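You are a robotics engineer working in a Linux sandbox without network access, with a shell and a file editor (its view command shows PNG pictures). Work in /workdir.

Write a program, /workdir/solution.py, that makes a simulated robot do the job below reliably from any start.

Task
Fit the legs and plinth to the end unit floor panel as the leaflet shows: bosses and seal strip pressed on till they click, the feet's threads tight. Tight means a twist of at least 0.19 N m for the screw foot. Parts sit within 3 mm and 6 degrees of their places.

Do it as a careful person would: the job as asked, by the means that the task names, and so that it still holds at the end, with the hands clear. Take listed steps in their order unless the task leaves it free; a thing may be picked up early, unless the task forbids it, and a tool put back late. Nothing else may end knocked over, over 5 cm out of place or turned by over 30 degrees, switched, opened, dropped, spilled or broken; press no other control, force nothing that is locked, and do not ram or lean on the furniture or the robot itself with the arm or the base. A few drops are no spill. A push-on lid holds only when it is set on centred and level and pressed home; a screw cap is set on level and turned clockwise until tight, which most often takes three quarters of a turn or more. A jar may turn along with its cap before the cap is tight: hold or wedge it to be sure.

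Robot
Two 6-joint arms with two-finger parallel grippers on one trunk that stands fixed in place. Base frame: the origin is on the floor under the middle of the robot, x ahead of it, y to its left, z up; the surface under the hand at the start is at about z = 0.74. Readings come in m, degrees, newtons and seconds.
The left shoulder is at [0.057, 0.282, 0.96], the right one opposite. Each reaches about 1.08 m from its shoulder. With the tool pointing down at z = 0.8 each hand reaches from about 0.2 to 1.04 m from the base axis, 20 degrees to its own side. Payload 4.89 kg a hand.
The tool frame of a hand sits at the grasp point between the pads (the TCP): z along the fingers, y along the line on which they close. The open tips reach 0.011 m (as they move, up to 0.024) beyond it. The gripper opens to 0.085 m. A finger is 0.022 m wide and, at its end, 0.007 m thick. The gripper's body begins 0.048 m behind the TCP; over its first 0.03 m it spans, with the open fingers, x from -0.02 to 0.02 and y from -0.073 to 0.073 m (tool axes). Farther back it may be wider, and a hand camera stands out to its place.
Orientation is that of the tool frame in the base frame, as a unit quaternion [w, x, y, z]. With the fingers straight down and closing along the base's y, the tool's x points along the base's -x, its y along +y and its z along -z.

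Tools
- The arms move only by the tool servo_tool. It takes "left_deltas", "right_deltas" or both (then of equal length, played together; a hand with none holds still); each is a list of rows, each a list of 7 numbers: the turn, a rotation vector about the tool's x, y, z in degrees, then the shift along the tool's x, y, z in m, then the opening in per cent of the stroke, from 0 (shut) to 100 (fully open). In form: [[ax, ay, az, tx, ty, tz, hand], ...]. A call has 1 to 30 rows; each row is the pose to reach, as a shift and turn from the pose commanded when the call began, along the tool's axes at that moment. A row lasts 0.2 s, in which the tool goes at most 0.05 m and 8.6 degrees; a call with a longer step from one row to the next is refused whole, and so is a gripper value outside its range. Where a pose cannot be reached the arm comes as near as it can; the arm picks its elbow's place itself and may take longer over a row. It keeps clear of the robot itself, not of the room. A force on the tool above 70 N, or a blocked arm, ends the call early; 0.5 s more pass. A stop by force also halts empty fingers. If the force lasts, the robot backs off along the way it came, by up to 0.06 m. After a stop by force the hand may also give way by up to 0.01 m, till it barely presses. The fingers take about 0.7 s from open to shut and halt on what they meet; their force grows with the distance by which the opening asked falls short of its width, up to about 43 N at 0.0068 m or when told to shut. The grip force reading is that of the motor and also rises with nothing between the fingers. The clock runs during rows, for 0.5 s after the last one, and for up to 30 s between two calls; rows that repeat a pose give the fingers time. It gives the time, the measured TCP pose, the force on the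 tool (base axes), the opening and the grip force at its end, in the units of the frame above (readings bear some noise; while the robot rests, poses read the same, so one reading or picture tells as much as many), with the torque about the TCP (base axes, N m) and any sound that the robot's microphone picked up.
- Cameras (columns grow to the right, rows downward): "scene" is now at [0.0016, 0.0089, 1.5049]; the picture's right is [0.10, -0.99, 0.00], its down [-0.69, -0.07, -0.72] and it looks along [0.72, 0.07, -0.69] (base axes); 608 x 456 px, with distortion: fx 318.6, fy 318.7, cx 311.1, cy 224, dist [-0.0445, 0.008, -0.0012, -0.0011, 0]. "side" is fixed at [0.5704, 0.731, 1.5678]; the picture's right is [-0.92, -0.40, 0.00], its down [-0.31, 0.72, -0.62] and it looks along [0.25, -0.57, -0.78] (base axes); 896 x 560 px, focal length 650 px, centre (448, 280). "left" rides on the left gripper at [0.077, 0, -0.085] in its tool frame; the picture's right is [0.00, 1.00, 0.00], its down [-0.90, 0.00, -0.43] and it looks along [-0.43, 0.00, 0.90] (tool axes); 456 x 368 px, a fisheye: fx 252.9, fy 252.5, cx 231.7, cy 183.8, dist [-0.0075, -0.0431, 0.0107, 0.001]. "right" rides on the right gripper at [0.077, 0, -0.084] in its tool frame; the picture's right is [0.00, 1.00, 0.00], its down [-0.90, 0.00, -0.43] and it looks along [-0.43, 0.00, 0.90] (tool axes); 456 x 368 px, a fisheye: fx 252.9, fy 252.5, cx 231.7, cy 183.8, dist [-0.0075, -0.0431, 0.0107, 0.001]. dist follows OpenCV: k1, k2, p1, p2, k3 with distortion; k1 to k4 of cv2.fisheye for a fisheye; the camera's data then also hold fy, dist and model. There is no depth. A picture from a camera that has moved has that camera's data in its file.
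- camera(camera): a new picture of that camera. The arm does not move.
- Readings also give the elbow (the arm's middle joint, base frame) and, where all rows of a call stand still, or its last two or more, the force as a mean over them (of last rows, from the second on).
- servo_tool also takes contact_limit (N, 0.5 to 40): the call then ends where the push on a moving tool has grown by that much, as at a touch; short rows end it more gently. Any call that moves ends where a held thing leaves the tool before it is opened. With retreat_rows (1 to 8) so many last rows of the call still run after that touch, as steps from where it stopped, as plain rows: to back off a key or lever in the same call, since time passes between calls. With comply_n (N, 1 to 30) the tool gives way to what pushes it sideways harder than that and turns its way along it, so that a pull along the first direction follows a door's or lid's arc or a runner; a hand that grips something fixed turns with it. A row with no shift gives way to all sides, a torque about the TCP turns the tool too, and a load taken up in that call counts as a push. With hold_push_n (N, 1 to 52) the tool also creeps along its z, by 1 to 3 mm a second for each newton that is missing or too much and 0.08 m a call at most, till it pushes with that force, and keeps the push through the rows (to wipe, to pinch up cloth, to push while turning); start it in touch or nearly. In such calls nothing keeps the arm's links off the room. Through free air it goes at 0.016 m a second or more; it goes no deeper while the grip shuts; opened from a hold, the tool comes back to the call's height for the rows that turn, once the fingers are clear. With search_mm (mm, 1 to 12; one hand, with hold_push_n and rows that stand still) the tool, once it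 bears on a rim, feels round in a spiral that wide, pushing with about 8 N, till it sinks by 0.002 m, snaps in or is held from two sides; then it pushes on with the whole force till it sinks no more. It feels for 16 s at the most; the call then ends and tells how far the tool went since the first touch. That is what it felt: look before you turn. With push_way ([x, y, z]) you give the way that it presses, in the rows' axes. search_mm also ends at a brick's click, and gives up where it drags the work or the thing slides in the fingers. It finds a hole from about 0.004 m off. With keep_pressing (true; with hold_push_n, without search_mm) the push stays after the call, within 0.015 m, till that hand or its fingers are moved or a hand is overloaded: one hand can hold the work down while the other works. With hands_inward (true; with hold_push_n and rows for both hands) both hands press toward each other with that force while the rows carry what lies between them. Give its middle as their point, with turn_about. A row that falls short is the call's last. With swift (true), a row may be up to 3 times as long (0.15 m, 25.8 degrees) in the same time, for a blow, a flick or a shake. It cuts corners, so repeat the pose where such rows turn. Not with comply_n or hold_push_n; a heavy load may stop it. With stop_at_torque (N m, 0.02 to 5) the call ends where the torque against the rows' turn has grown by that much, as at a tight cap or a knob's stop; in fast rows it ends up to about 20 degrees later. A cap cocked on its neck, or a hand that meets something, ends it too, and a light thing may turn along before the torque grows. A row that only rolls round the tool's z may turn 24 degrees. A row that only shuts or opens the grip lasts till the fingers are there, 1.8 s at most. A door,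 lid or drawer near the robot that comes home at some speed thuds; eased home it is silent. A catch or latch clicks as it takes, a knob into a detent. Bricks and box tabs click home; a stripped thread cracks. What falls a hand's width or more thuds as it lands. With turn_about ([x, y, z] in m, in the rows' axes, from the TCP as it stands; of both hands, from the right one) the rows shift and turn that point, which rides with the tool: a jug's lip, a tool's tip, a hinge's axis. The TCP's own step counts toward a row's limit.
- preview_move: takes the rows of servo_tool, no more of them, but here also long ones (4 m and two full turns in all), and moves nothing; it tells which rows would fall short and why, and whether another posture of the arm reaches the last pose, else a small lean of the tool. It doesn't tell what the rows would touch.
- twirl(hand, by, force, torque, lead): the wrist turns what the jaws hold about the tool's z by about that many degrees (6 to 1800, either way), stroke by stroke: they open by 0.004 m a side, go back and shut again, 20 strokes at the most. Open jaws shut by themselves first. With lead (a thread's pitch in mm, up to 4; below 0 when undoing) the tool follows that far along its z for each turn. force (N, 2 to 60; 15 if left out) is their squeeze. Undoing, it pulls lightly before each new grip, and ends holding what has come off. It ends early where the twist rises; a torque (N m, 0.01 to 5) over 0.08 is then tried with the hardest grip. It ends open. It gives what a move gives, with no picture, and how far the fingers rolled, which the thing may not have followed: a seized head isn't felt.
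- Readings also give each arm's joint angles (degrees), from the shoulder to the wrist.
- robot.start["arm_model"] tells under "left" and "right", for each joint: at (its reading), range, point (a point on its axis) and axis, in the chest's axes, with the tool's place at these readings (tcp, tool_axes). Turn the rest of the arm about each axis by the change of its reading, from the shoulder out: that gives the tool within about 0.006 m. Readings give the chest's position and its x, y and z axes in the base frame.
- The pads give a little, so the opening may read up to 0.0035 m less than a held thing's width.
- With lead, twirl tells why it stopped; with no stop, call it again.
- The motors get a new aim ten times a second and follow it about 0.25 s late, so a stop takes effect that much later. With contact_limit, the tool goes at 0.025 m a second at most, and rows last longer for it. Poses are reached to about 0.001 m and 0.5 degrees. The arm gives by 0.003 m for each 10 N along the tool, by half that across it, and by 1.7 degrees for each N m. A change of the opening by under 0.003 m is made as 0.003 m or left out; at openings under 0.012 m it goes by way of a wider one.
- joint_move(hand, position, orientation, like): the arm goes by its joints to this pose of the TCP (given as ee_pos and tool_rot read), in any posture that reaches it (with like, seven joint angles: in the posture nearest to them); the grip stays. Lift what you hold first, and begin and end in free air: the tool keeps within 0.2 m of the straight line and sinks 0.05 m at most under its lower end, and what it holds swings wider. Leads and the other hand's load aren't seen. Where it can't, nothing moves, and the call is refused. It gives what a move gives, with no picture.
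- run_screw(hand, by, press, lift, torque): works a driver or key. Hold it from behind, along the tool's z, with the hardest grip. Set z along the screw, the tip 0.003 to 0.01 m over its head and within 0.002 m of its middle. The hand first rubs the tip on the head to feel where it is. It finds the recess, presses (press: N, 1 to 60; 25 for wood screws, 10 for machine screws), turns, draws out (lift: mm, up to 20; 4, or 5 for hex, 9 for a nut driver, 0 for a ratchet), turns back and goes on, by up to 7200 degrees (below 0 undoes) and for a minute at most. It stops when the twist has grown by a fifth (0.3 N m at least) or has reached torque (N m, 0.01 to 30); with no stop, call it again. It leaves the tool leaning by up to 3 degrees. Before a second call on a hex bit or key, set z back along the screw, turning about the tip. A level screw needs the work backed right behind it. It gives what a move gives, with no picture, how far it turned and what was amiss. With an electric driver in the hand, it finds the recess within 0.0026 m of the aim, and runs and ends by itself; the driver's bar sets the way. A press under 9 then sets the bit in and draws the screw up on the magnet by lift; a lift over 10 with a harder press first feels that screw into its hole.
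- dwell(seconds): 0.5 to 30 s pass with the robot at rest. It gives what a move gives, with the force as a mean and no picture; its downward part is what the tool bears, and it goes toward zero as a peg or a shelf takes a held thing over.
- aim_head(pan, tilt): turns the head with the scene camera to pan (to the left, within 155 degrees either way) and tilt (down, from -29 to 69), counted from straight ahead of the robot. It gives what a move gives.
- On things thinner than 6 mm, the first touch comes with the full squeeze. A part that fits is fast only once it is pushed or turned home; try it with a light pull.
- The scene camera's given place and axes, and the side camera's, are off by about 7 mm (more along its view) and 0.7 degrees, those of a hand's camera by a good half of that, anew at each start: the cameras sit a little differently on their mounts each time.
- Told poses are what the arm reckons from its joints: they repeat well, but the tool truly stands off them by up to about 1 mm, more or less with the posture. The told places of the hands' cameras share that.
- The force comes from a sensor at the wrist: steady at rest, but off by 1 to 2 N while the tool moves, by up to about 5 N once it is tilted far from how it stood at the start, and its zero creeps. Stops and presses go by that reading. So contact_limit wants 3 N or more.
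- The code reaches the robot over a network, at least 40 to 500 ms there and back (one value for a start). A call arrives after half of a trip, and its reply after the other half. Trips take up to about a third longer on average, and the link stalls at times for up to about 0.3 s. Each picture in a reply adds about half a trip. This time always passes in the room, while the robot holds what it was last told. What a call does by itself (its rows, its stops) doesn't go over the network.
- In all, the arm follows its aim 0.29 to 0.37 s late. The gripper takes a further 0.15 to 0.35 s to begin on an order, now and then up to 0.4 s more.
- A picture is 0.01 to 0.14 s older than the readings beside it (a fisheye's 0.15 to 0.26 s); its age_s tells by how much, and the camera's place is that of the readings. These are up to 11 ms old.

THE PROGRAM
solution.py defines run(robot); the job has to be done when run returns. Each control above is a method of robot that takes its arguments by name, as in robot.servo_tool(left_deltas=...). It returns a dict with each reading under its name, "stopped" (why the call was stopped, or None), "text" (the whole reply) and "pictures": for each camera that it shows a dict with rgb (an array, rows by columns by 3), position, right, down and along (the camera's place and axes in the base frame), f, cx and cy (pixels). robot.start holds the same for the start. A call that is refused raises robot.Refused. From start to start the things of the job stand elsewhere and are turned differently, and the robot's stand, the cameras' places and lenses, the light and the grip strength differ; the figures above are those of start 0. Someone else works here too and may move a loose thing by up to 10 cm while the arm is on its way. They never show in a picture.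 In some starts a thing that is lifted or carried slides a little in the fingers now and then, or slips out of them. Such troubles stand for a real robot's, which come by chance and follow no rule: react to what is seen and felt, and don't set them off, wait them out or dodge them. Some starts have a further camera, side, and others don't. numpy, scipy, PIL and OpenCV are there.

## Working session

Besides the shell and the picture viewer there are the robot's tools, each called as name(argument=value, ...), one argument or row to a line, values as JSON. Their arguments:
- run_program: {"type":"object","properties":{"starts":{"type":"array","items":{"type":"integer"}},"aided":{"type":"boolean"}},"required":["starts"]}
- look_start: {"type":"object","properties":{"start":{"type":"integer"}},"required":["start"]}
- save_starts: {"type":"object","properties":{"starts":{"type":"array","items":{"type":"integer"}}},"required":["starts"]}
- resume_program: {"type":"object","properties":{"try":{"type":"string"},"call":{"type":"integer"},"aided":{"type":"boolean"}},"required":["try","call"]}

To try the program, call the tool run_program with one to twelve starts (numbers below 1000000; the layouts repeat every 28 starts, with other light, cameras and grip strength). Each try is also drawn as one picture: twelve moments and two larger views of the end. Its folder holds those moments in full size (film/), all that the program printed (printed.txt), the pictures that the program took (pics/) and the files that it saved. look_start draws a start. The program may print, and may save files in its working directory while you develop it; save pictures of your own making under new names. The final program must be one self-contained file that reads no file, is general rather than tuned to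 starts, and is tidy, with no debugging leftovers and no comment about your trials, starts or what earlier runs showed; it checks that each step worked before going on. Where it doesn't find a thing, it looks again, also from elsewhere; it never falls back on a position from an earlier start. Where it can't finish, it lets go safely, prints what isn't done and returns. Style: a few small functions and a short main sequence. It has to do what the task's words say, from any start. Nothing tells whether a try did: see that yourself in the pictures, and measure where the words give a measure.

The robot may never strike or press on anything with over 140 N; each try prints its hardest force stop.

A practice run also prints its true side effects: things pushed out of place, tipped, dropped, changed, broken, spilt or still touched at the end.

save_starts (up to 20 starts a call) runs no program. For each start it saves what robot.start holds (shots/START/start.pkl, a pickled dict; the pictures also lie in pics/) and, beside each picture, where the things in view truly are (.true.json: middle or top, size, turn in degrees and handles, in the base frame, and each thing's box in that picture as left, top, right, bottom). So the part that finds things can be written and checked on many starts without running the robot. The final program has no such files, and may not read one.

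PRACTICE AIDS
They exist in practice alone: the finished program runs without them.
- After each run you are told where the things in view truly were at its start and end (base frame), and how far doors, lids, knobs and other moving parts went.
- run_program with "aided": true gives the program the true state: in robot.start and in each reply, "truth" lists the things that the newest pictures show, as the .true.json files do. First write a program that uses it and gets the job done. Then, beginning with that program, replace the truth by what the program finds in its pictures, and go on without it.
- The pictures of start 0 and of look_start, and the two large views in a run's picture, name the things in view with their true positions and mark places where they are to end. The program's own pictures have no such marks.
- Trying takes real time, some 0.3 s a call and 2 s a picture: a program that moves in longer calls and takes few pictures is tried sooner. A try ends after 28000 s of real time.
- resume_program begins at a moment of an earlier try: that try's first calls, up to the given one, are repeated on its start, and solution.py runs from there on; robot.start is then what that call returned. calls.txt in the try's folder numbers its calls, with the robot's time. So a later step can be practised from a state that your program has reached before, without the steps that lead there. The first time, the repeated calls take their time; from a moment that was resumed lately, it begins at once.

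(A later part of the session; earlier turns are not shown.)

```bash
cd /workdir && ls && wc -l src/* && cat build.sh && cat final.py && ls runs | tail -30
```

```text
a.txt
build.sh
c212.pkl
cells
dev.py
dev_head.py
drop5.txt
drop_0.pkl
drop_1.pkl
drop_15.pkl
drop_2.pkl
drop_7.pkl
drop_8.pkl
e27.py
e30.py
e31.py
e32.py
e33.py
e34.py
e35.py
ed.py
ex1.py
ex10.py
ex11.py
ex12.py
ex2.py
ex3.py
ex4.py
ex5.py
ex6.py
ex7.py
ex8.py
ex9.py
f1.txt
f2.txt
final.py
final_A.py
g1.txt
g2.txt
heldset.py
kv.py
m.png
m1.png
m1.py
m2.py
m3.py
m4.py
m5.pkl
m5.py
main1.py
main2.py
main3.py
main4.py
mock.py
mont.py
off.py
over.txt
p1.txt
p2.txt
pics
plotall.py
pm.py
r1.py
r1b.py
r2.py
r3.py
r4.py
r5.py
r6.py
r7.py
rp.py
runs
shots
show.sh
slide.pkl
slide7.txt
solution.py
src
src_A
src_v1
src_v2
src_v3
src_v4
src_v5
src_v6
src_v7
src_v7b
src_v8pre
src_v9
start0
t_a1.py
t_a2.py
t_a3.py
t_b.py
t_board.py
t_c.py
t_col.py
t_d.py
t_drop.py
t_drop2.py
t_drop3.py
t_drop4.py
t_drop5.py
t_f.py
t_fall.py
t_fall2.py
t_fall3.py
t_feet.py
t_find.py
t_foot.py
t_g.py
t_g2.py
t_g3.py
t_g4.py
t_hover.py
t_l.py
t_m.py
t_m2.py
t_m3.py
t_miss.py
t_over.py
t_over2.py
t_pert.py
t_plan.py
t_r2.py
t_reg.py
t_ring.py
t_route.py
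t_slide.py
t_slide10.py
t_slide2.py
t_slide3.py
t_slide4.py
t_slide5.py
t_slide6.py
t_slide7.py
t_slide8.py
t_slide9.py
t_strip.py
t_strip2.py
t_survey.py
t_tri.py
t_turn.py
t_v.py
t_x.py
t_y.py
t_z.py
truths.py
undef.py
v
   142 src/a_geometry.py
    30 src/b_hand.py
    79 src/c_parts.py
   150 src/d_view.py
   220 src/d_w_search.py
    62 src/d_x_held.py
    82 src/d_y_fallen.py
    30 src/e_room.py
   219 src/f_arm.py
   193 src/g_cell.py
   159 src/h_plan.py
   190 src/i_skills.py
   129 src/i_t_over.py
   157 src/j_steps.py
   150 src/k_feet.py
    69 src/l_main.py
  2061 total
#!/bin/bash
# build.sh [extra.py [state.pkl]] : development build
cd /workdir; cat src/[a-z]_*.py dev_head.py $1 > solution.py
if [ -n "$2" ]; then echo "STATE = '$(base64 -w0 $2)'" >> solution.py; fi
python3 -c "import ast;ast.parse(open('solution.py').read())"
import glob, re, ast, sys
src = ''.join(open(f).read() for f in sorted(glob.glob('src/[a-z]_*.py')))
lines = [l for l in src.split('\n') if not re.match(r'\s*log\(', l)]
src = '\n'.join(lines)
src = re.sub(r'\n+(# -{60,})', r'\n\n\n\1', src)
src = src.replace('import Rotation\n\n\n#', 'import Rotation\n\n#').rstrip('\n') + '\n'
tree = ast.parse(src)
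for f in ast.walk(tree):
    if isinstance(f, ast.FunctionDef):
        stored = {n.id for n in ast.walk(f) if isinstance(n, ast.Name) and isinstance(n.ctx, ast.Store)} | {a.arg for a in f.args.args}
        loaded = {n.id for n in ast.walk(f) if isinstance(n, ast.Name) and isinstance(n.ctx, ast.Load)}
        if stored - loaded - {'_', 'self'}: print('unused in', f.name, stored - loaded - {'_', 'self'})
open(sys.argv[1] if len(sys.argv) > 1 else 'solution.py', 'w').write(src)
print(len(src.split('\n')), 'lines; longest', max(map(len, src.split('\n'))))
032_start116
032_start117
032_start121
032_start122
032_start123
032_start124
032_start125
032_start126
032_start127
032_start128
032_start130
032_start131
033_start116
033_start121
034_start144
034_start149
035_start200
035_start201
036_start205
036_start206
036_start207
036_start208
036_start209
036_start210
036_start211
036_start212
036_start213
036_start214
036_start215
036_start216
```

```bash
cd /workdir && cat src/a_geometry.py src/b_hand.py src/c_parts.py src/d_view.py
```

```text
import itertools
from collections import namedtuple

import cv2
import numpy as np
from scipy import ndimage
from scipy.spatial import cKDTree
from scipy.spatial.transform import Rotation

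# ---------------------------------------------------------------- poses (4 x 4 matrices, m and degrees)

X, Y, Z = np.eye(3)
inv = np.linalg.inv


def unit(v):
    return v / (np.linalg.norm(v, axis=-1, keepdims=True) + 1e-12)


def shift(x=0.0, y=0.0, z=0.0):
    T = np.eye(4)
    T[:3, 3] = x, y, z
    return T


def turn(axis, degrees):
    T = np.eye(4)
    T[:3, :3] = Rotation.from_rotvec(unit(np.asarray(axis, float)) * np.radians(degrees)).as_matrix()
    return T


def nudge(v):
    """The pose of a shift v[:3] and a rotation vector v[3:] in degrees."""
    T = shift(*v[:3])
    T[:3, :3] = Rotation.from_rotvec(np.radians(v[3:6])).as_matrix()
    return T


def as_vector(T):
    return np.r_[T[:3, 3], np.degrees(Rotation.from_matrix(T[:3, :3]).as_rotvec())]


def apply(T, points):
    return np.asarray(points, float) @ T[:3, :3].T + T[:3, 3]


def heading(v):
    return np.degrees(np.arctan2(v[1], v[0]))


def tilt(T):
    return np.degrees(np.arccos(np.clip(T[2, 2], -1, 1)))


# ---------------------------------------------------------------- solids: boxes and upright cylinders

Solid = namedtuple("Solid", "pose half round")


def box(x0, x1, y0, y1, z0, z1):
    lo, hi = np.array([x0, y0, z0]), np.array([x1, y1, z1])
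    return Solid(shift(*(lo + hi) / 2), np.abs(hi - lo) / 2, False)


def rod(radius, z0, z1, x=0.0, y=0.0):
    return Solid(shift(x, y, (z0 + z1) / 2), np.array([radius, radius, abs(z1 - z0) / 2]), True)


def placed(T, solids):
    return [s._replace(pose=T @ s.pose) for s in solids]


def distance(solids, points):
    """Signed distance from each point to the nearest solid."""
    best = np.full(len(points), 1.0)
    for s in solids:
        p = (points - s.pose[:3, 3]) @ s.pose[:3, :3]
        if s.round:
            d = np.c_[np.hypot(p[:, 0], p[:, 1]) - s.half[0], np.abs(p[:, 2]) - s.half[2]]
        else:
            d = np.abs(p) - s.half
        best = np.minimum(best, np.linalg.norm(np.maximum(d, 0), axis=1) + np.minimum(d.max(1), 0))
    return best


def hidden(solids, eye, points, grow=0.0):
    """Whether a solid stands between the eye and each point."""
    out = np.zeros(len(points), bool)
    for s in solids:
        o = (eye - s.pose[:3, 3]) @ s.pose[:3, :3]
        d = (points - eye) @ s.pose[:3, :3] + 1e-12
        half = s.half + grow
        a, b = (-half - o) / d, (half - o) / d
        near, far = np.minimum(a, b).max(1), np.maximum(a, b).min(1)
        if s.round:
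            dd, od = (d[:, :2] ** 2).sum(1), d[:, :2] @ o[:2]
            root = np.sqrt(np.maximum(od ** 2 - dd * (o[:2] @ o[:2] - half[0] ** 2), 0))
            near, far = np.maximum(near, (-od - root) / dd), np.minimum(far, (-od + root) / dd)
        out |= np.maximum(near, 0) < np.minimum(far, 1)
    return out


def lattice(solids, step):
    """Points that fill the solids, their surfaces included."""
    points = []
    for s in solids:
        axes = [np.linspace(-h, h, int(2 * h / step) + 2) for h in s.half]
        p = np.stack(np.meshgrid(*axes), -1).reshape(-1, 3)
        if s.round:
            p[:, :2] *= (np.abs(p[:, :2]).max(1) / (np.hypot(p[:, 0], p[:, 1]) + 1e-12))[:, None]
        points.append(apply(s.pose, p))
    return np.vstack(points)


def outline(solids, eye, step):
    """Points on the edges, rims and silhouettes of the solids, and the direction of the edge at each."""
    points, along = [], []

    def line(s, a, b):
        n = max(2, int(np.linalg.norm(b - a) / step))
        points.append(apply(s.pose, a + np.outer((np.arange(n) + 0.5) / n, b - a)))
        along.append(np.tile(s.pose[:3, :3] @ unit(b - a), (n, 1)))

    for s in solids:
        if s.round:
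            a = np.linspace(0, 2 * np.pi, max(12, int(2 * np.pi * s.half[0] / step)), endpoint=False)
            for z in {-s.half[2], s.half[2]}:
                points.append(apply(s.pose, np.c_[s.half[0] * np.cos(a), s.half[0] * np.sin(a), z + 0 * a]))
                along.append(np.c_[-np.sin(a), np.cos(a), 0 * a] @ s.pose[:3, :3].T)
            o = (eye - s.pose[:3, 3]) @ s.pose[:3, :3]
            if s.half[2] > 0.002 and np.hypot(o[0], o[1]) > 1.05 * s.half[0]:
                for sign in (-1, 1):
                    a = np.arctan2(o[1], o[0]) + sign * np.arccos(s.half[0] / np.hypot(o[0], o[1]))
                    p = s.half[0] * np.array([np.cos(a), np.sin(a), 0])
                    line(s, p - s.half[2] * Z, p + s.half[2] * Z)
        else:
            for i, u, v in itertools.product(range(3), (-1, 1), (-1, 1)):
                if s.half[i] > 0.002:
                    line(s, np.roll([-1, u, v], i) * s.half, np.roll([1, u, v], i) * s.half)
    return np.vstack(points), np.vstack(along)


# ---------------------------------------------------------------- the hand's shape

STROKE = 0.085
DOWN = turn(Y, 180)
CAMERA = shift(0.077, 0, -0.085) @ turn(Y, -25.5) @ turn(Z, 90)


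def tip_reach(opening):
    """How far the fingertips reach beyond the TCP."""
    return np.sqrt(0.0575 ** 2 - (opening / 2 - 0.0057) ** 2) - 0.033


def hand_solids(opening):
    w, tip = opening / 2, tip_reach(opening)
    spread = np.degrees(np.arcsin((w - 0.0057) / 0.0575))
    solids = [box(-0.031, 0.031, -0.04, 0.04, -0.09, -0.065), rod(0.039, -0.2, -0.09),
              box(-0.06, -0.03, -0.02, 0.02, -0.12, -0.08)]
    for s in (-1, 1):
        solids += [box(-0.011, 0.011, s * w, s * (w + 0.0075), tip - 0.038, tip),
                   box(-0.008, 0.008, s * w, s * (w + 0.014), tip - 0.038, tip - 0.012),
                   box(-0.0175, 0.0175, s * (w + 0.002), s * (w + 0.032), -0.06, tip - 0.037),
                   box(-0.0175, 0.0175, s * 0.02, s * (0.06 + w / 3), -0.09, -0.055)]
        solids += placed(shift(0, s * 0.013, -0.083) @ turn(X, -s * spread), [box(-0.0195, 0.0195, -0.006, 0.006, 0, 0.062)])
    return solids


CAMERA_SOLIDS = placed(CAMERA, [box(-0.014, 0.014, -0.014, 0.014, -0.028, 0.001)]) + [
    box(0.035, 0.075, -0.005, 0.005, -0.125, -0.1)]


# ---------------------------------------------------------------- the parts

TABLE = 0.74
THICKNESS = 0.018
LEGS = [(x, y) for x in (0.0335, -0.0615) for y in (0.105, -0.105)]

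# Colours as (log red/green, log blue/green, darkest, brightest), relative to the table's green.
GREEN, WOOD = (0, 0, -1.6, 0.8), (0.27, -0.12, -1.6, 0.8)
ORANGE, BLUE = (0.62, -0.48, -1.6, 0.8), (-0.22, 0.6, -2.6, 0.3)


def grey(darkest, brightest):
    return 0.07, 0.225, darkest, brightest


class Shape:
    """A kind of part. marks are further edges on it; rests are the tilts (axis, degrees) at which it can lie,
    the usual ones first; period is the turn about its z after which it looks the same (0: any turn);
    bore is the radius of a hole right through it."""

    def __init__(self, name, solids, colour, marks=(), rests=((Y, 0),), usual=1, period=360, step=0.003, bore=-1):
        self.name, self.solids, self.colour, self.marks = name, solids, colour, list(marks)
        self.drawn = solids + self.marks
        self.rests, self.usual, self.period, self.step = rests, usual, period, step
        self.points = lattice(solids, 0.008)
        self.middle = self.points.mean(0)
        cloud = np.random.default_rng(0).uniform(self.points.min(0) - 0.016, self.points.max(0) + 0.016, (20000, 3))
        depth = np.maximum(distance(solids, cloud), bore - np.hypot(cloud[:, 0], cloud[:, 1]))
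        self.inside, self.around = cloud[depth < -0.001][:90], cloud[(depth > 0.007) & (depth < 0.016)][:110]


def both(make):
    return [solid for s in (1, -1) for solid in make(s)]


PANEL = Shape("floor panel", [box(-0.0995, 0.0995, -0.15, 0.15, -THICKNESS, 0)], grey(0.1, 1.2),
              [rod(0.007, 0, 0, x, y) for x, y in LEGS], step=0.004)
BOSS = Shape("leg boss", [rod(0.029, 0, 0.003), rod(0.0207, 0.003, 0.0315), rod(0.0065, -0.011, 0)], grey(-3.5, -0.4),
             [rod(0.0147, 0.0315, 0.0315)], [(Y, a) for a in (0, 26, 46, 66, 86, 106, 180)], usual=2, period=0)
TUBE = Shape("leg tube", [rod(0.0163, 0.026, 0.13), rod(0.0142, 0, 0.026)], grey(-3.5, 0.35),
             [rod(0.011, 0.13, 0.13)], [(Y, 0), (Y, 90)], period=0)
FOOT = Shape("screw foot", [rod(0.0277, 0.0322, 0.0402), rod(0.0263, 0.0402, 0.042), rod(0.0102, 0, 0.0322)],
             grey(-3.5, 0.1), rests=[(Y, a) for a in (0, 30, 57, 90, 135, 180)], period=0)
RING = Shape("peg ring", [rod(0.0207, 0, 0.0125), box(0.02, 0.0448, -0.006, 0.006, 0, 0.011),
                          rod(0.0032, 0.011, 0.028, 0.0401)], ORANGE,
             [rod(0.017, 0.0125, 0.0125)], [(Y, 0), (Y, -165), (X, 90), (X, -90)], step=0.002, bore=0.017)
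BOARD = Shape("plinth board", [box(-0.008, 0.008, -0.15, 0.15, 0, 0.09)] + both(lambda s: [
    box(-0.008, 0.008, s * 0.0452, s * 0.15, 0.09, 0.14), box(-0.0237, -0.008, s * 0.094, s * 0.116, 0.046, 0.054)]), BLUE,
    both(lambda s: [box(-0.009, -0.008, s * 0.085, s * 0.125, 0.0375, 0.0625)]), step=0.004)
GRILLE = Shape("vent grille", [box(-0.0076, 0.0076, -0.0442, 0.0442, 0, 0.05)] + both(lambda s: [
    box(s * 0.0085, s * 0.0111, -0.0507, 0.0507, 0, 0.039)]), grey(-1.6, 1.2), rests=[(Y, 0), (Y, 90)], period=180)
STRIP = Shape("seal strip", [box(-0.0106, 0.0106, -0.15, 0.15, 0, 0.0135)], grey(-0.7, 1.2), rests=[(Y, 0), (Y, 90)],
              period=180, step=0.005)
RACK = Shape("rack", [box(-0.0783, 0.0783, -0.0802, 0.0802, 0, THICKNESS)], WOOD, step=0.005)
PLINTH = (BOARD, GRILLE, STRIP)
ORDER = [BOSS, TUBE, RING, BOARD, GRILLE, STRIP, FOOT]
KIT = {PANEL: 1, BOARD: 1, STRIP: 1, GRILLE: 1, RING: 2, TUBE: 4, BOSS: 4, FOOT: 4}


class Part:
    """One of the kit's parts and where it is; astray if it has fallen or been moved;
    misses are the tool poses at which taking it has failed."""

    def __init__(self, shape, pose):
        self.shape, self.pose, self.fitted, self.astray, self.misses = shape, pose, False, False, []

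    @property
    def solids(self):
        return placed(self.pose, self.shape.solids)

    @property
    def middle(self):
        return apply(self.pose, self.shape.middle)


def solids_of(parts):
    return [solid for part in parts for solid in part.solids]


# ---------------------------------------------------------------- pictures and fitting shapes to them

def table_tone(tone):
    """The table's colour in a picture: that of the greenest large surface."""
    lit = tone[tone[..., 2] > 3.8]
    greenness = 1.5 * lit[:, 0] + lit[:, 1]
    green = np.median(lit[greenness <= np.percentile(greenness, 6)], axis=0)
    for width in (0.09, 0.06, 0.04):
        off = np.hypot(lit[:, 0] - green[0], (lit[:, 1] - green[1]) / 1.5)
        green = np.median(lit[off <= max(width, off.min())], axis=0)
    return green


class View:
    """A picture, where it was taken, and what stood in its way."""

    def __init__(self, picture, mount, blockers=()):
        self.lens, self.mount, self.blockers = picture, mount, list(blockers)
        self.told = shift(*picture["position"])
        axes = np.column_stack([picture["right"], picture["down"], picture["along"]])
        self.told[:3, :3] = Rotation.from_matrix(axes).as_matrix()
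        self.rgb = cv2.GaussianBlur(np.asarray(picture["rgb"], np.float32), (0, 0), 0.7)
        log = np.log(self.rgb + 4)
        tone = np.dstack([log[..., 0] - log[..., 1], log[..., 2] - log[..., 1], log[..., 1]])
        self.tone = tone - table_tone(tone)
        self.open_pixels = None

    @property
    def pose(self):
        return self.told @ self.mount

    def pixels(self, local):
        """Columns and rows of points given in the camera's own frame."""
        lens, k = self.lens, self.lens.get("dist", np.zeros(5))
        x, y, z = local.T
        if lens.get("model") == "fisheye":
            r = np.hypot(x, y) + 1e-12
            t = np.minimum(np.arctan2(r, z), 1.3)
            scale = t * (1 + t * t * (k[0] + t * t * (k[1] + t * t * (k[2] + t * t * k[3])))) / r
            u, v = x * scale, y * scale
        else:
            x, y = np.clip([x, y] / np.maximum(z, 1e-3), -1.6, 1.6)
            r2 = x * x + y * y
            scale = 1 + r2 * (k[0] + r2 * (k[1] + r2 * k[4]))
            u = x * scale + 2 * k[2] * x * y + k[3] * (r2 + 2 * x * x)
            v = y * scale + 2 * k[3] * x * y + k[2] * (r2 + 2 * y * y)
        return np.c_[lens["f"] * u + lens["cx"], lens.get("fy", lens["f"]) * v + lens["cy"]]

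    def project(self, points):
        return self.pixels(apply(inv(self.pose), points))

    def inside(self, uv, border=4):
        rows, columns = self.rgb.shape[:2]
        ok = ((uv > border) & (uv < np.array([columns, rows]) - 1 - border)).all(1)
        if self.lens.get("model") == "fisheye":
            ok &= np.hypot(uv[:, 0] - self.lens["cx"], uv[:, 1] - self.lens["cy"]) < 0.95 * self.lens["f"]
        return ok

    def pixel_index(self, points):
        """Each point's index in the flattened picture; -1 if it is outside or behind the hand."""
        rows, columns = self.rgb.shape[:2]
        if self.open_pixels is None:
            blocked = np.zeros((rows, columns), np.uint8)
            for solid in self.blockers:
                corners = apply(inv(self.pose), lattice([solid], 0.01))
                cv2.fillConvexPoly(blocked, cv2.convexHull(self.pixels(corners).round().astype(np.int32)), 1)
            self.open_pixels = cv2.dilate(blocked, np.ones((7, 7), np.uint8)).ravel() == 0
        uv = self.project(points)
        index = np.where(self.inside(uv), uv[:, 1].round() * columns + uv[:, 0].round(), -1).astype(np.int32)
        return np.where(self.open_pixels[index], index, -1)

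    def sample(self, image, uv):
        uv = uv.astype(np.float32)
        return cv2.remap(image, uv[..., 0], uv[..., 1], cv2.INTER_CUBIC, borderMode=cv2.BORDER_REPLICATE)

    def contour(self, shape, pose, others=()):
        """The visible edge points of a shape (in its own frame), their pixels and their normals in the picture."""
        eye = self.pose[:3, 3]
        local_eye = apply(inv(pose), eye)
        points, along = outline(shape.drawn, local_eye, shape.step)
        keep = ~hidden(shape.solids, local_eye, points, -0.0002)
        world = apply(pose, points[keep])
        uv = self.project(world)
        tangent = unit(self.project(world + 1e-4 * along[keep] @ pose[:3, :3].T) - uv)
        ok = self.inside(uv) & ~hidden(self.blockers + list(others), eye, world, 0.0005)
        return points[keep][ok], uv[ok], tangent[ok] @ np.array([[0, 1], [-1, 0]])

    def edges(self, uv, normals, reach):
        """How far along each normal the best edge lies (pixels), and how clear it is (0 to 1)."""
        s = np.arange(-reach - 1, reach + 1.01, 0.5)
        across = uv[:, None] + s[None, :, None] * normals[:, None]
        side = normals[:, None, ::-1] * np.array([1, -1])
        line = sum(self.sample(self.rgb, across + k * side) for k in (-1, 0, 1)) / 3
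        slope = np.linalg.norm(line[:, 2:] - line[:, :-2], axis=2)
        left, mid, right = slope[:, :-2], slope[:, 1:-1], slope[:, 2:]
        s, rows = s[2:-2], np.arange(len(uv))
        clear = mid / (mid + 2 + 0.06 * line[:, 2:-2].mean(2)) * ((mid >= left) & (mid > right))
        best = np.argmax(clear * np.exp(-0.5 * (s / reach) ** 2), axis=1)
        a, b, c = left[rows, best], mid[rows, best], right[rows, best]
        return s[best] + np.clip(0.25 * (a - c) / (a - 2 * b + c - 1e-6), -0.25, 0.25), clear[rows, best]


def adjust(shape, views, model, spread, reaches, others=()):
    """Least squares on edges. model(x, view) gives the shape's pose as that view's camera would have to be shown it;
    spread is how far each x may be from zero. Returns x and the share of the outline that lies on clear edges."""
    spread = np.asarray(spread, float)
    x, support = np.zeros(len(spread)), 0.0
    for reach in reaches:
        rows, errors, weights = [], [], []
        for view in views:
            points, uv, normals = view.contour(shape, model(x, view), others)
            if len(points) < 6:
                continue
            error, clear = view.edges(uv, normals, reach)
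            moved = [view.project(apply(model(x + d, view), points)) - uv for d in np.diag(spread * 1e-3)]
            rows.append(np.column_stack([(m * normals).sum(1) * 1e3 for m in moved]))
            errors.append(error)
            weights.append(clear)
        if not rows:
            return x, 0.0
        J, error, clear = np.vstack(rows), np.concatenate(errors), np.concatenate(weights)
        step = np.zeros(len(x))
        for width in (reach, 0.5 * reach, 0.3 * reach, 0.3 * reach):
            w = clear ** 2 / (1 + ((error - J @ step) / width) ** 2) ** 2
            step = np.linalg.solve(J.T @ (w[:, None] * J) + np.eye(len(x)), J.T @ (w * error) - x / spread)
        x = x + step * spread
        support = np.mean(np.minimum(clear / 0.5, 1) * np.exp(-0.5 * ((error - J @ step) / 0.8) ** 2))
    return x, support


def fit(shape, pose, views, spread, frame=None, reaches=(6, 4, 3, 2, 2), others=()):
    """Refines a pose; spread bounds its shifts and turns along the axes of frame (the base's, at the pose's origin)."""
    frame = shift(*pose[:3, 3]) if frame is None else frame
    rest = inv(frame) @ pose
    x, support = adjust(shape, views, lambda x, view: frame @ nudge(x) @ rest, spread, reaches, others)
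    return frame @ nudge(x) @ rest, support


def calibrate(views, panel):
    """Finds how one hand's camera really sits on its mount, from its views of the panel."""
    mount = views[0].mount

    def model(x, view):
        return view.pose @ inv(view.told @ mount @ nudge(x[:6])) @ panel @ nudge(x[6:])

    spread = [0.003] * 3 + [0.4] * 3 + [0.005, 0.005, 0.0003, 0.02, 0.02, 2]
    x, support = adjust(PANEL, views, model, spread, (10, 8, 6, 4, 3, 2, 2))
    return mount @ nudge(x[:6]), panel @ nudge(x[6:]), support
```

```bash
cd /workdir && cat src/d_w_search.py src/d_x_held.py src/d_y_fallen.py src/e_room.py
```

```text
# ---------------------------------------------------------------- finding parts

VOXEL = 0.005
SEEN, STILL_THERE, SURE = 0.45, 0.52, 0.63  # scores of a fit


def likeness(tone, colour):
    """How well colours (from View.tone) match a colour, 0 to 1."""
    red, blue, darkest, brightest = colour
    width = {ORANGE: 0.17, BLUE: 0.2}.get(colour, 0.055) + 0.03 * np.clip(-tone[..., 2], 0, 3)
    off = np.hypot(tone[..., 0] - red, tone[..., 1] - blue) / width
    beyond = np.maximum(np.maximum(darkest - tone[..., 2], tone[..., 2] - brightest), 0) / 0.15
    return np.exp(-0.5 * (np.maximum(off - 1, 0) ** 2 + beyond ** 2))


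class Volume:
    """The space over a patch of the table, with the colour that each view sees through each voxel."""

    def __init__(self, views, low, high):
        self.bounds, self.origin = (low, high), np.array([*low, TABLE + VOXEL / 2])
        axes = [np.arange(a, b, VOXEL) for a, b in zip(self.origin, [*high, TABLE + 0.155])]
        grid = np.stack(np.meshgrid(*axes, indexing="ij"), -1)
        self.size, self.points, self.views = grid.shape[:3], grid.reshape(-1, 3), views
        self.index = [view.pixel_index(self.points) for view in views]
        self.seen = sum((i >= 0).astype(np.float32) for i in self.index)
        self.vacant, self.parts, self.earlier = np.ones(len(self.points), bool), [], None
        self.carved = np.prod([1 - 0.4 * through for through in self.through(GREEN)], axis=0)

    def through(self, colour):
        """For each view, how well what it sees through each voxel matches the colour."""
        return [np.append(likeness(view.tone, colour).ravel(), 0)[i].astype(np.float32) for view, i in zip(self.views, self.index)]

    def remove(self, parts, margin=0.004):
        for part in parts:
            corners = apply(part.pose, part.shape.points)
            near = ((self.points > corners.min(0) - margin) & (self.points < corners.max(0) + margin)).all(1)
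            self.vacant[near] &= distance(part.solids, self.points[near]) > margin

    def filled(self, colour):
        """For each voxel, how well the views agree that it has the colour, and had not in the earlier volume."""
        share = sum(self.through(colour)) / np.maximum(self.seen, 1.5)
        filled = (self.vacant * self.carved * share ** 3).reshape(self.size)
        return np.maximum(0, filled - ndimage.maximum_filter(self.earlier.filled(colour), 2)) if self.earlier else filled

    def clutter(self):
        """The points, outside the known parts, through which no view sees the table or a low rack."""
        taken, high = self.vacant & (self.seen >= 3), self.points[:, 2] > TABLE + THICKNESS
        for colour, where in ((GREEN, True), (WOOD, high), (PANEL.colour, high)):
            taken &= ~(where & (np.max(self.through(colour), axis=0) > 0.7))
        return cKDTree(self.points[taken & (self.points[:, 2] < TABLE + 0.08)])


def resting_poses(shape, usual):
    """The poses in which a part can lie over the origin, on the table or on something as thick as the panel."""
    poses = []
    for axis, angle in shape.rests[:shape.usual if usual else None]:
        lying = turn(axis, angle) @ shift(*-shape.middle)
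        lying = shift(z=TABLE - apply(lying, shape.points)[:, 2].min()) @ lying
        period = shape.period if angle % 180 == 0 else 360
        floors = [0] if usual or shape in (PANEL, BOARD) else [0, THICKNESS]
        if shape is BOSS and angle == 0 and usual:
            floors = [THICKNESS - 0.011]
        if shape is BOARD:
            floors = [0.006]
        turns = np.arange(0, period or 1, 5 if np.ptp(shape.points) > 0.2 else 15)
        poses += [shift(z=floor) @ turn(Z, way) @ lying for floor in floors for way in turns]
    return poses


def guesses(shape, volume, usual, count, taken):
    """The likeliest poses by colour alone: the part's inside has its colour, and the space around it has not."""
    filled = volume.filled(shape.colour)
    pad = int(np.ptp(shape.points, axis=0).max() / VOXEL) + 4
    padded = np.pad(filled, ((pad, pad), (pad, pad), (0, 0)), "edge")
    poses, scores = resting_poses(shape, usual), []
    for pose in poses:
        means = []
        for points in (shape.inside, shape.around):
            cells = np.round((apply(pose, points) - volume.origin[2] * Z) / VOXEL).astype(int)
            cells = cells[(cells[:, 2] >= 0) & (cells[:, 2] < filled.shape[2])] + [pad, pad, 0]
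            means.append(sum(padded[i:i + filled.shape[0], j:j + filled.shape[1], k] for i, j, k in cells) / len(cells))
        scores.append(means[0] - 0.8 * means[1])
    scores = np.array(scores)
    best = scores.max(0)
    peaks = np.argwhere(((best == ndimage.maximum_filter(best, 5)) & (best > 0.05))[4:-2, 2:-2]) + [4, 2]

    def free(peak):
        pose = shift(*(volume.origin[:2] + VOXEL * peak)) @ poses[scores[:, peak[0], peak[1]].argmax()]
        return np.mean(distance(taken, apply(pose, shape.inside)) < 0) < 0.1

    found = []
    for i, j in itertools.islice(filter(free, sorted(peaks, key=lambda peak: -best[tuple(peak)])), count):
        nearby = scores[:, max(i - 2, 0):i + 3, max(j - 2, 0):j + 3]
        chosen = []
        for k in np.argsort(-nearby.max((1, 2))):
            alike = [c for c in chosen if abs(tilt(poses[c]) - tilt(poses[k])) < 1]
            if len(alike) < 2 and all(differ(shape, poses[k], poses[c]) for c in alike):
                chosen.append(k)
                offset = np.add(np.unravel_index(nearby[k].argmax(), nearby[k].shape), [max(i - 2, 0), max(j - 2, 0)])
                found.append(shift(*(volume.origin[:2] + VOXEL * offset)) @ poses[k])
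    return found


def differ(shape, a, b):
    axes = [2] if shape.period == 0 else [0, 2]
    return abs(a[2, 3] - b[2, 3]) > 0.01 or min(a[:3, i] @ b[:3, i] for i in axes) < 0.93


def colour_support(shape, pose, views, others=()):
    """The share of the part's picture that has the part's colour."""
    points, shares = apply(pose, shape.inside), []
    for view in views:
        index = view.pixel_index(points[~hidden(others, view.pose[:3, 3], points)])
        shares.append(likeness(view.tone.reshape(-1, 3)[index[index >= 0]], shape.colour))
    shares = np.concatenate(shares)
    return shares.mean() if len(shares) > 5 else 0.0


def silhouette(shape, pose, eye, others):
    """Points on a part's silhouette as seen from the eye, and the way out of it at each."""
    solids = placed(pose, shape.solids)
    points, along = outline(solids, eye, 2 * shape.step)
    out = unit(np.cross(points - eye, along))
    a, b = (hidden(solids, eye, 2 * (points + side * out) - eye) for side in (0.0005, -0.0005))
    keep = (a != b) & ~hidden(others, eye, points)
    return points[keep], out[keep] * np.where(a[keep], -1, 1)[:, None]


def colour_maps(shape, views):
    return [np.append(cv2.blur(likeness(view.tone, shape.colour), (3, 3)).ravel(), np.nan) for view in views]


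def best_bounding(shape, pose, tries, reach, views, maps, others):
    """(score, pose): of the tries (moves of the pose), the one whose silhouette bounds the part's colour best."""
    score, count = np.zeros(len(tries)), 1
    for view, image in zip(views, maps):
        points, out = silhouette(shape, pose, view.pose[:3, 3], others)
        pairs = np.vstack([points - reach * out, points + reach * out])
        moved = pairs @ tries[:, :3, :3].transpose(0, 2, 1) + tries[:, None, :3, 3]
        seen = image[view.pixel_index(moved.reshape(-1, 3))].reshape(len(tries), 2, len(points))
        score, count = score + np.nansum(seen[:, 0] - seen[:, 1], axis=1), count + len(points)
    return score.max() / count, tries[score.argmax()] @ pose


def align(shape, pose, views, others=()):
    """Slides and turns a resting part till its silhouette bounds its colour best."""
    maps, size = colour_maps(shape, views), np.ptp(shape.points)
    for step in (0.01, 0.006, 0.003, 0.0015)[0 if size > 0.2 else 2:]:
        middle = shift(*apply(pose, shape.middle))
        tries = np.array([middle @ shift(x * step, y * step) @ turn(Z, np.degrees(2 * a * step / size)) @ inv(middle)
                          for x, y, a in itertools.product((0, -2, -1, 1, 2), repeat=3)])
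        _, pose = best_bounding(shape, pose, tries, 0.7 * step, views, maps, others)
    return pose


def settle(shape, pose, views, others=(), enough=1.0):
    """Fits a resting part to the views; returns its pose and a score from 0 to 1.
    The score is lowered where less than enough of the part has its colour."""
    spread = [0.004, 0.004, 0.0003, 0.05, 0.05, 8]
    pose, support = fit(shape, pose, views, spread, shift(*apply(pose, shape.middle)), others=others)
    return pose, support * min(1, colour_support(shape, pose, views, others) / enough)


def resettle(shape, pose, views, others=()):
    """The best of several fits around a pose where the part is expected; shade on it then matters little."""
    starts = [(0, 0)] + [0.006 * turn(Z, way)[:2, 0] for way in range(0, 360, 60)]
    fits = [settle(shape, shift(*start) @ pose, views, others, 0.25) for start in starts]
    return max(fits, key=lambda entry: entry[1] - 5 * np.linalg.norm((entry[0] - pose)[:3, 3]))


def best_views(views, pose, shape, count):
    points = apply(pose, shape.points[::5])
    worth = [np.mean(v.pixel_index(points) >= 0) / np.linalg.norm(v.pose[:3, 3] - points.mean(0)) for v in views]
    return [views[i] for i in np.argsort(worth)[::-1][:count] if worth[i] > 0]


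def overlap(a, b):
    return any(distance(p.solids, apply(q.pose, q.shape.points)).min() < -0.004 for p, q in ((a, b), (b, a)))


def facing(shape, pose, views):
    """Of a pose and its half turn, the one whose marks are where the pictures show edges."""
    marks = Shape(shape.name, shape.solids, shape.colour, step=0.002)
    marks.drawn = shape.marks

    def evidence(T):
        contours = [(view, *view.contour(marks, T)[1:]) for view in views]
        return sum((view.edges(uv, normals, 2)[1] - 0.25).sum() for view, uv, normals in contours if len(uv))

    return max((pose, pose @ turn(Z, 180)), key=evidence)


def scrutinise(part, views, others):
    """The best fit of all the ways in which a part usually rests where it is."""
    poses = [part.pose] + [shift(*part.middle[:2]) @ pose for pose in resting_poses(part.shape, True)]
    return max((settle(part.shape, align(part.shape, pose, views, others), views, others) for pose in poses), key=lambda e: e[1])


def discover(volume, wanted, known, backdrop, least=SEEN):
    """The wanted parts ({shape: count}) that the volume's views show resting as usual, besides the known ones."""
    pool, found, others = [], [], solids_of(known)
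    volume.remove(known)
    for shape, count in wanted.items():
        for guess in guesses(shape, volume, True, count + 12, others + backdrop) if count else ():
            views = best_views(volume.views, guess, shape, 4)
            if views and colour_support(shape, guess, views, others) > 0.3:
                pose, score = settle(shape, align(shape, guess, views, others), views, others)
                pool.append((score, Part(shape, pose), views))
    for score, part, views in sorted(pool, key=lambda entry: -entry[0]):
        lacking = wanted[part.shape] > sum(p.shape is part.shape for p in found)
        if score > 0.7 * least and lacking and not any(overlap(part, p) for p in known + found):
            if part.shape in (PANEL, BOARD):
                part.pose = align(part.shape, facing(part.shape, part.pose, views), views, others)
            elif score < SURE:
                part.pose, score = scrutinise(part, views, others)
            part.pose, closer = resettle(part.shape, part.pose, views, others)
            if score > min(least, SEEN) and closer > least:
                log("  found", part.shape.name, "%.2f %.2f" % (score, closer), 1000 * part.pose[:3, 3], round(tilt(part.pose)))
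                found.append(part)
    return found


# ---------------------------------------------------------------- how a part sits in the fingers

SLIDES = np.stack(np.meshgrid(np.arange(-14, 15, 2), 0, np.arange(-8, 25, 2)), -1)[0] / 1000


def contrast(view, uv, normals, reach):
    """How strongly the picture changes across edge points, 0 to 1."""
    a, b = (view.sample(view.rgb, uv + side * normals) for side in (reach, -reach))
    step = np.linalg.norm(a - b, axis=-1)
    return step / (step + 6 + 0.1 * (a + b).mean(-1))


def agreement(shape, pose, view, others=()):
    """How well a picture bears out a pose: by edges along the outline, and by the colour within and beyond it."""
    eye = view.pose[:3, 3]
    _, uv, normals = view.contour(shape, pose, others)
    points, out = silhouette(shape, pose, eye, view.blockers + list(others))
    if min(len(uv), len(points)) < 6:
        return 0.0
    error, clear = view.edges(uv, normals, 2)
    edges = np.minimum(clear / 0.5, 1) * np.exp(-0.5 * (error / 0.8) ** 2) + contrast(view, uv[None], normals, 1.5)[0]
    within, beyond = (view.project(points + side * out * np.linalg.norm(points[0] - eye)) for side in (-0.009, 0.009))
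    bounds = np.subtract(*likeness(view.sample(view.tone, np.array([within, beyond])), shape.colour)) * view.inside(within)
    crowds = cKDTree(uv).query_ball_point(uv, 7, return_length=True)
    return 0.5 * np.average(edges, weights=1 / crowds) + 0.25 * bounds.mean()


def slid_poses(shape, view, tool, offset):
    """The likeliest poses of a part that has slid and tipped between the pads."""
    tips = np.arange(-28, 29, 4) if np.ptp(shape.points) < 0.1 else np.arange(-20, 21, 2)
    moves, scores = SLIDES.reshape(-1, 1, 3) @ tool[:3, :3].T, np.zeros((len(tips), *SLIDES.shape[:2]))
    for tip, table in zip(tips, scores):
        pose = tool @ turn(Y, tip) @ offset
        points, _, normals = view.contour(shape, pose)
        if len(points) >= 6:
            uv = view.project((apply(pose, points) + moves).reshape(-1, 3)).reshape(len(moves), -1, 2)
            table.flat = contrast(view, uv, normals, 3).mean(1)
    peaks = sorted(np.argwhere(scores == ndimage.maximum_filter(scores, 3)), key=lambda peak: -scores[tuple(peak)])
    return [tool @ shift(*SLIDES[j, k]) @ turn(Y, tips[i]) @ offset for i, j, k in peaks[:14]]


def held_offset(shape, view, tool, taken):
    """A part's pose in the tool's frame, given that in which it was taken, and whether it has clearly slid since."""
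    def rating(pose):
        slide = as_vector(inv(tool) @ pose @ inv(taken))
        doubt = 0.03 + 2.5 * np.linalg.norm(slide[:3]) + 0.001 * abs(slide[4])
        return agreement(shape, pose, view) - doubt * (2 if shape in PLINTH else 1)

    def best_of(starts):
        return max((fit(shape, T, [view], [0.002, 0.0005, 0.002, 1, 3, 1], tool, (4, 3, 2, 2))[0] for T in starts), key=rating)

    slid = inv(tool) @ best_of(slid_poses(shape, view, tool, taken))
    around = itertools.product((0, -0.003, 0.003), (0, -0.003, 0.003), (0, -4, 4))
    slid = best_of(tool @ shift(x, 0, z) @ turn(Y, tip) @ slid for x, z, tip in around)
    spread = [0.004, 0.0005, 0.0001, 1, 0.03 if shape is STRIP else 5, 1]
    still, _ = fit(shape, tool @ taken, [view], spread, tool, (8, 6, 4, 3, 2, 2))
    if rating(slid) < agreement(shape, still, view):
        return inv(tool) @ still, False
    slide = as_vector(inv(tool) @ slid @ inv(taken))
    return inv(tool) @ slid, np.linalg.norm(slide[:3]) > 0.002 or abs(slide[4]) > 3


# ---------------------------------------------------------------- parts that may have fallen

CONVINCING, PLAUSIBLE = 0.85, 0.58  # ratings of a fit


def channel_shows(pose, views, others):
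    """How much darker the middle of the strip's open side is than its lips; 0 if no view sees that side."""
    lines = [apply(pose, np.linspace([x, -0.14, 0], [x, 0.14, 0], 30)) for x in (-0.0095, 0, 0.0095)]
    steps = []
    for view in views:
        eye = view.pose[:3, 3]
        seen = (view.pixel_index(lines[1]) >= 0) & ~hidden(others, eye, lines[1]) & (unit(lines[1] - eye) @ pose[:3, 2] > 0.5)
        left, middle, right = view.sample(view.tone, np.array([view.project(line) for line in lines]))[..., 2]
        steps += list((np.maximum(left, right) - middle)[seen])
    return np.median(steps) if len(steps) > 10 else 0.0


def fallen_fit(shape, start, views, others, tip=0.05):
    """(rating, pose) of a fit in which the part is free to rise, to turn, and to tip by about so many degrees."""
    pose, _ = fit(shape, start, views, [0.004, 0.004, 0.003, tip, tip, 8], shift(*apply(start, shape.middle)), others=others)
    sunk = max(0, TABLE - 0.003 - apply(pose, shape.points)[:, 2].min())
    ratings = [agreement(shape, pose, view, others) for view in views]
    return sum(ratings) / max(np.count_nonzero(ratings), 2) - 20 * sunk, pose


def how_it_lies(shape, pose, views, others):
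    """(rating, pose): the best of all the ways in which a part can lie about where the pose has its middle."""
    middle, maps = apply(pose, shape.middle), colour_maps(shape, views)
    ways = [shift(*middle[:2]) @ T for T in resting_poses(shape, False) if shape is not STRIP or abs(T[:3, 1] @ pose[:3, 1]) > 0.995]
    tries = np.array([shift(x, y) for x, y in itertools.product(np.arange(-0.02, 0.021, 0.004), repeat=2)])
    by_colour = sorted((best_bounding(shape, T, tries, 0.003, views, maps, others) for T in ways), key=lambda e: -e[0])
    fits = [fallen_fit(shape, align(shape, T, views, others), views, others) for T in [pose] + [T for _, T in by_colour[:8]]]
    if max(rating for rating, _ in fits) < CONVINCING:
        starts = {tuple(T[:3, :3].round(2).flat): shift(*middle - apply(T, shape.middle)) @ T for T in ways}.values()
        by_edges = sorted((fallen_fit(shape, T, views[:2], others) for T in starts), key=lambda e: -e[0])
        fits += [fallen_fit(shape, align(shape, T, views, others), views, others) for _, T in by_edges[:5]]
        fits.sort(key=lambda e: -e[0])
        halves = [shift(*middle) @ turn(Z, half) @ shift(*-middle) @ T for _, T in fits[:2] for half in (0, 180)]
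        fits += [fallen_fit(shape, shift(*0.009 * turn(Z, way)[:2, 0]) @ T, views, others) for T in halves for way in range(0, 360, 45)]
    level = max(fits, key=lambda entry: entry[0])
    leaning = fallen_fit(shape, level[1], views, others, 8)
    rating, pose = leaning if leaning[0] > level[0] + 0.04 else level
    log("     lies", shape.name, "%.2f %.2f" % (level[0], leaning[0]), 1000 * apply(pose, shape.middle), round(tilt(level[1])), round(tilt(leaning[1])))
    for floor in (0, THICKNESS - 0.011, THICKNESS):
        rise = TABLE + floor - apply(pose, shape.points)[:, 2].min()
        if abs(rise) < 0.003:
            pose = shift(z=rise) @ pose
    return rating, pose


def unchanged(part, rating, earlier):
    """Whether the earlier views show much the same there, though no part was there then."""
    views = best_views(earlier.views, part.pose, part.shape, 4)
    return not any(overlap(part, other) for other in earlier.parts if other.shape is part.shape) \
        and fallen_fit(part.shape, part.pose, views, solids_of(earlier.parts))[0] > rating - 0.12


def candidates(volume, shape, count, hints, known, backdrop):
    """(rating, part) for the likeliest places of so many parts that may lie anyhow; hints are poses worth a try."""
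    others, pool, tried, found = solids_of(known), [], [], []
    guessed = sum((guesses(shape, volume, usual, count + 3, others + backdrop) for usual in (True, False)), [])
    for rank, guess in enumerate(hints + guessed):
        views = best_views(volume.views, guess, shape, 4)
        if views and colour_support(shape, guess, views, others) > 0.25:
            rating, pose = fallen_fit(shape, align(shape, guess, views, others), views, others)
            pool.append((rating + 0.25 * (rank < len(hints)), pose, views))
    for rating, pose, views in sorted(pool, key=lambda entry: -entry[0]):
        rough = Part(shape, pose)
        enough = len(tried) >= 2 * count + 4 or sum(rating > CONVINCING for rating, _ in found) >= count
        if rating > 0.35 and not enough and not any(overlap(rough, part) for part in tried):
            rating, pose = how_it_lies(shape, pose, views, others)
            if shape is STRIP:
                ways = pose, pose @ shift(z=0.0135) @ turn(Y, 180)
                log("     channel", [round(float(channel_shows(T, volume.views, others)), 3) for T in ways])
                pose = max(ways, key=lambda T: channel_shows(T, volume.views, others) + 0.01 * T[2, 2])
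            tried += [rough, Part(shape, pose)]
            new = rating > CONVINCING or rating > SEEN and not unchanged(tried[-1], rating, volume.earlier)
            if new and not any(overlap(tried[-1], part) for part in known):
                found.append((rating, tried[-1]))
    return found
# ---------------------------------------------------------------- the room

SMALL_THINGS = box(0.6, 1.5, -1, 1, 0.6, TABLE + 0.06)


class Room:
    """Solids to keep clear of, and clutter: points that may be taken up by other things.
    Height over the table counts fivefold, as it is known well."""

    def __init__(self, solids, clutter):
        self.solids, self.clutter = solids, clutter
        self.centres = np.array([s.pose[:3, 3] for s in solids])
        self.extents = np.array([np.abs(s.pose[:3, :3]) @ s.half for s in solids])

    def near(self, points, reach):
        lo, hi = points.min(0) - reach, points.max(0) + reach
        return list(itertools.compress(self.solids, ((self.centres + self.extents > lo) & (self.centres - self.extents < hi)).all(1)))

    def gap(self, points):
        return min(0.04, 5 * (points[:, 2].min() - TABLE), distance(self.near(points, 0.04), points).min())

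    def link_gap(self, centres, radii):
        """The gap round an arm's links, which also stay over the small things that may stand anywhere on the table."""
        return (distance(self.near(centres, 0.11) + [SMALL_THINGS], centres) - radii).min()

    def crowding(self, points):
        """A cost for the points that lie in clutter."""
        return np.sqrt(np.isfinite(self.clutter.query(points, distance_upper_bound=VOXEL)[0]).sum())
```

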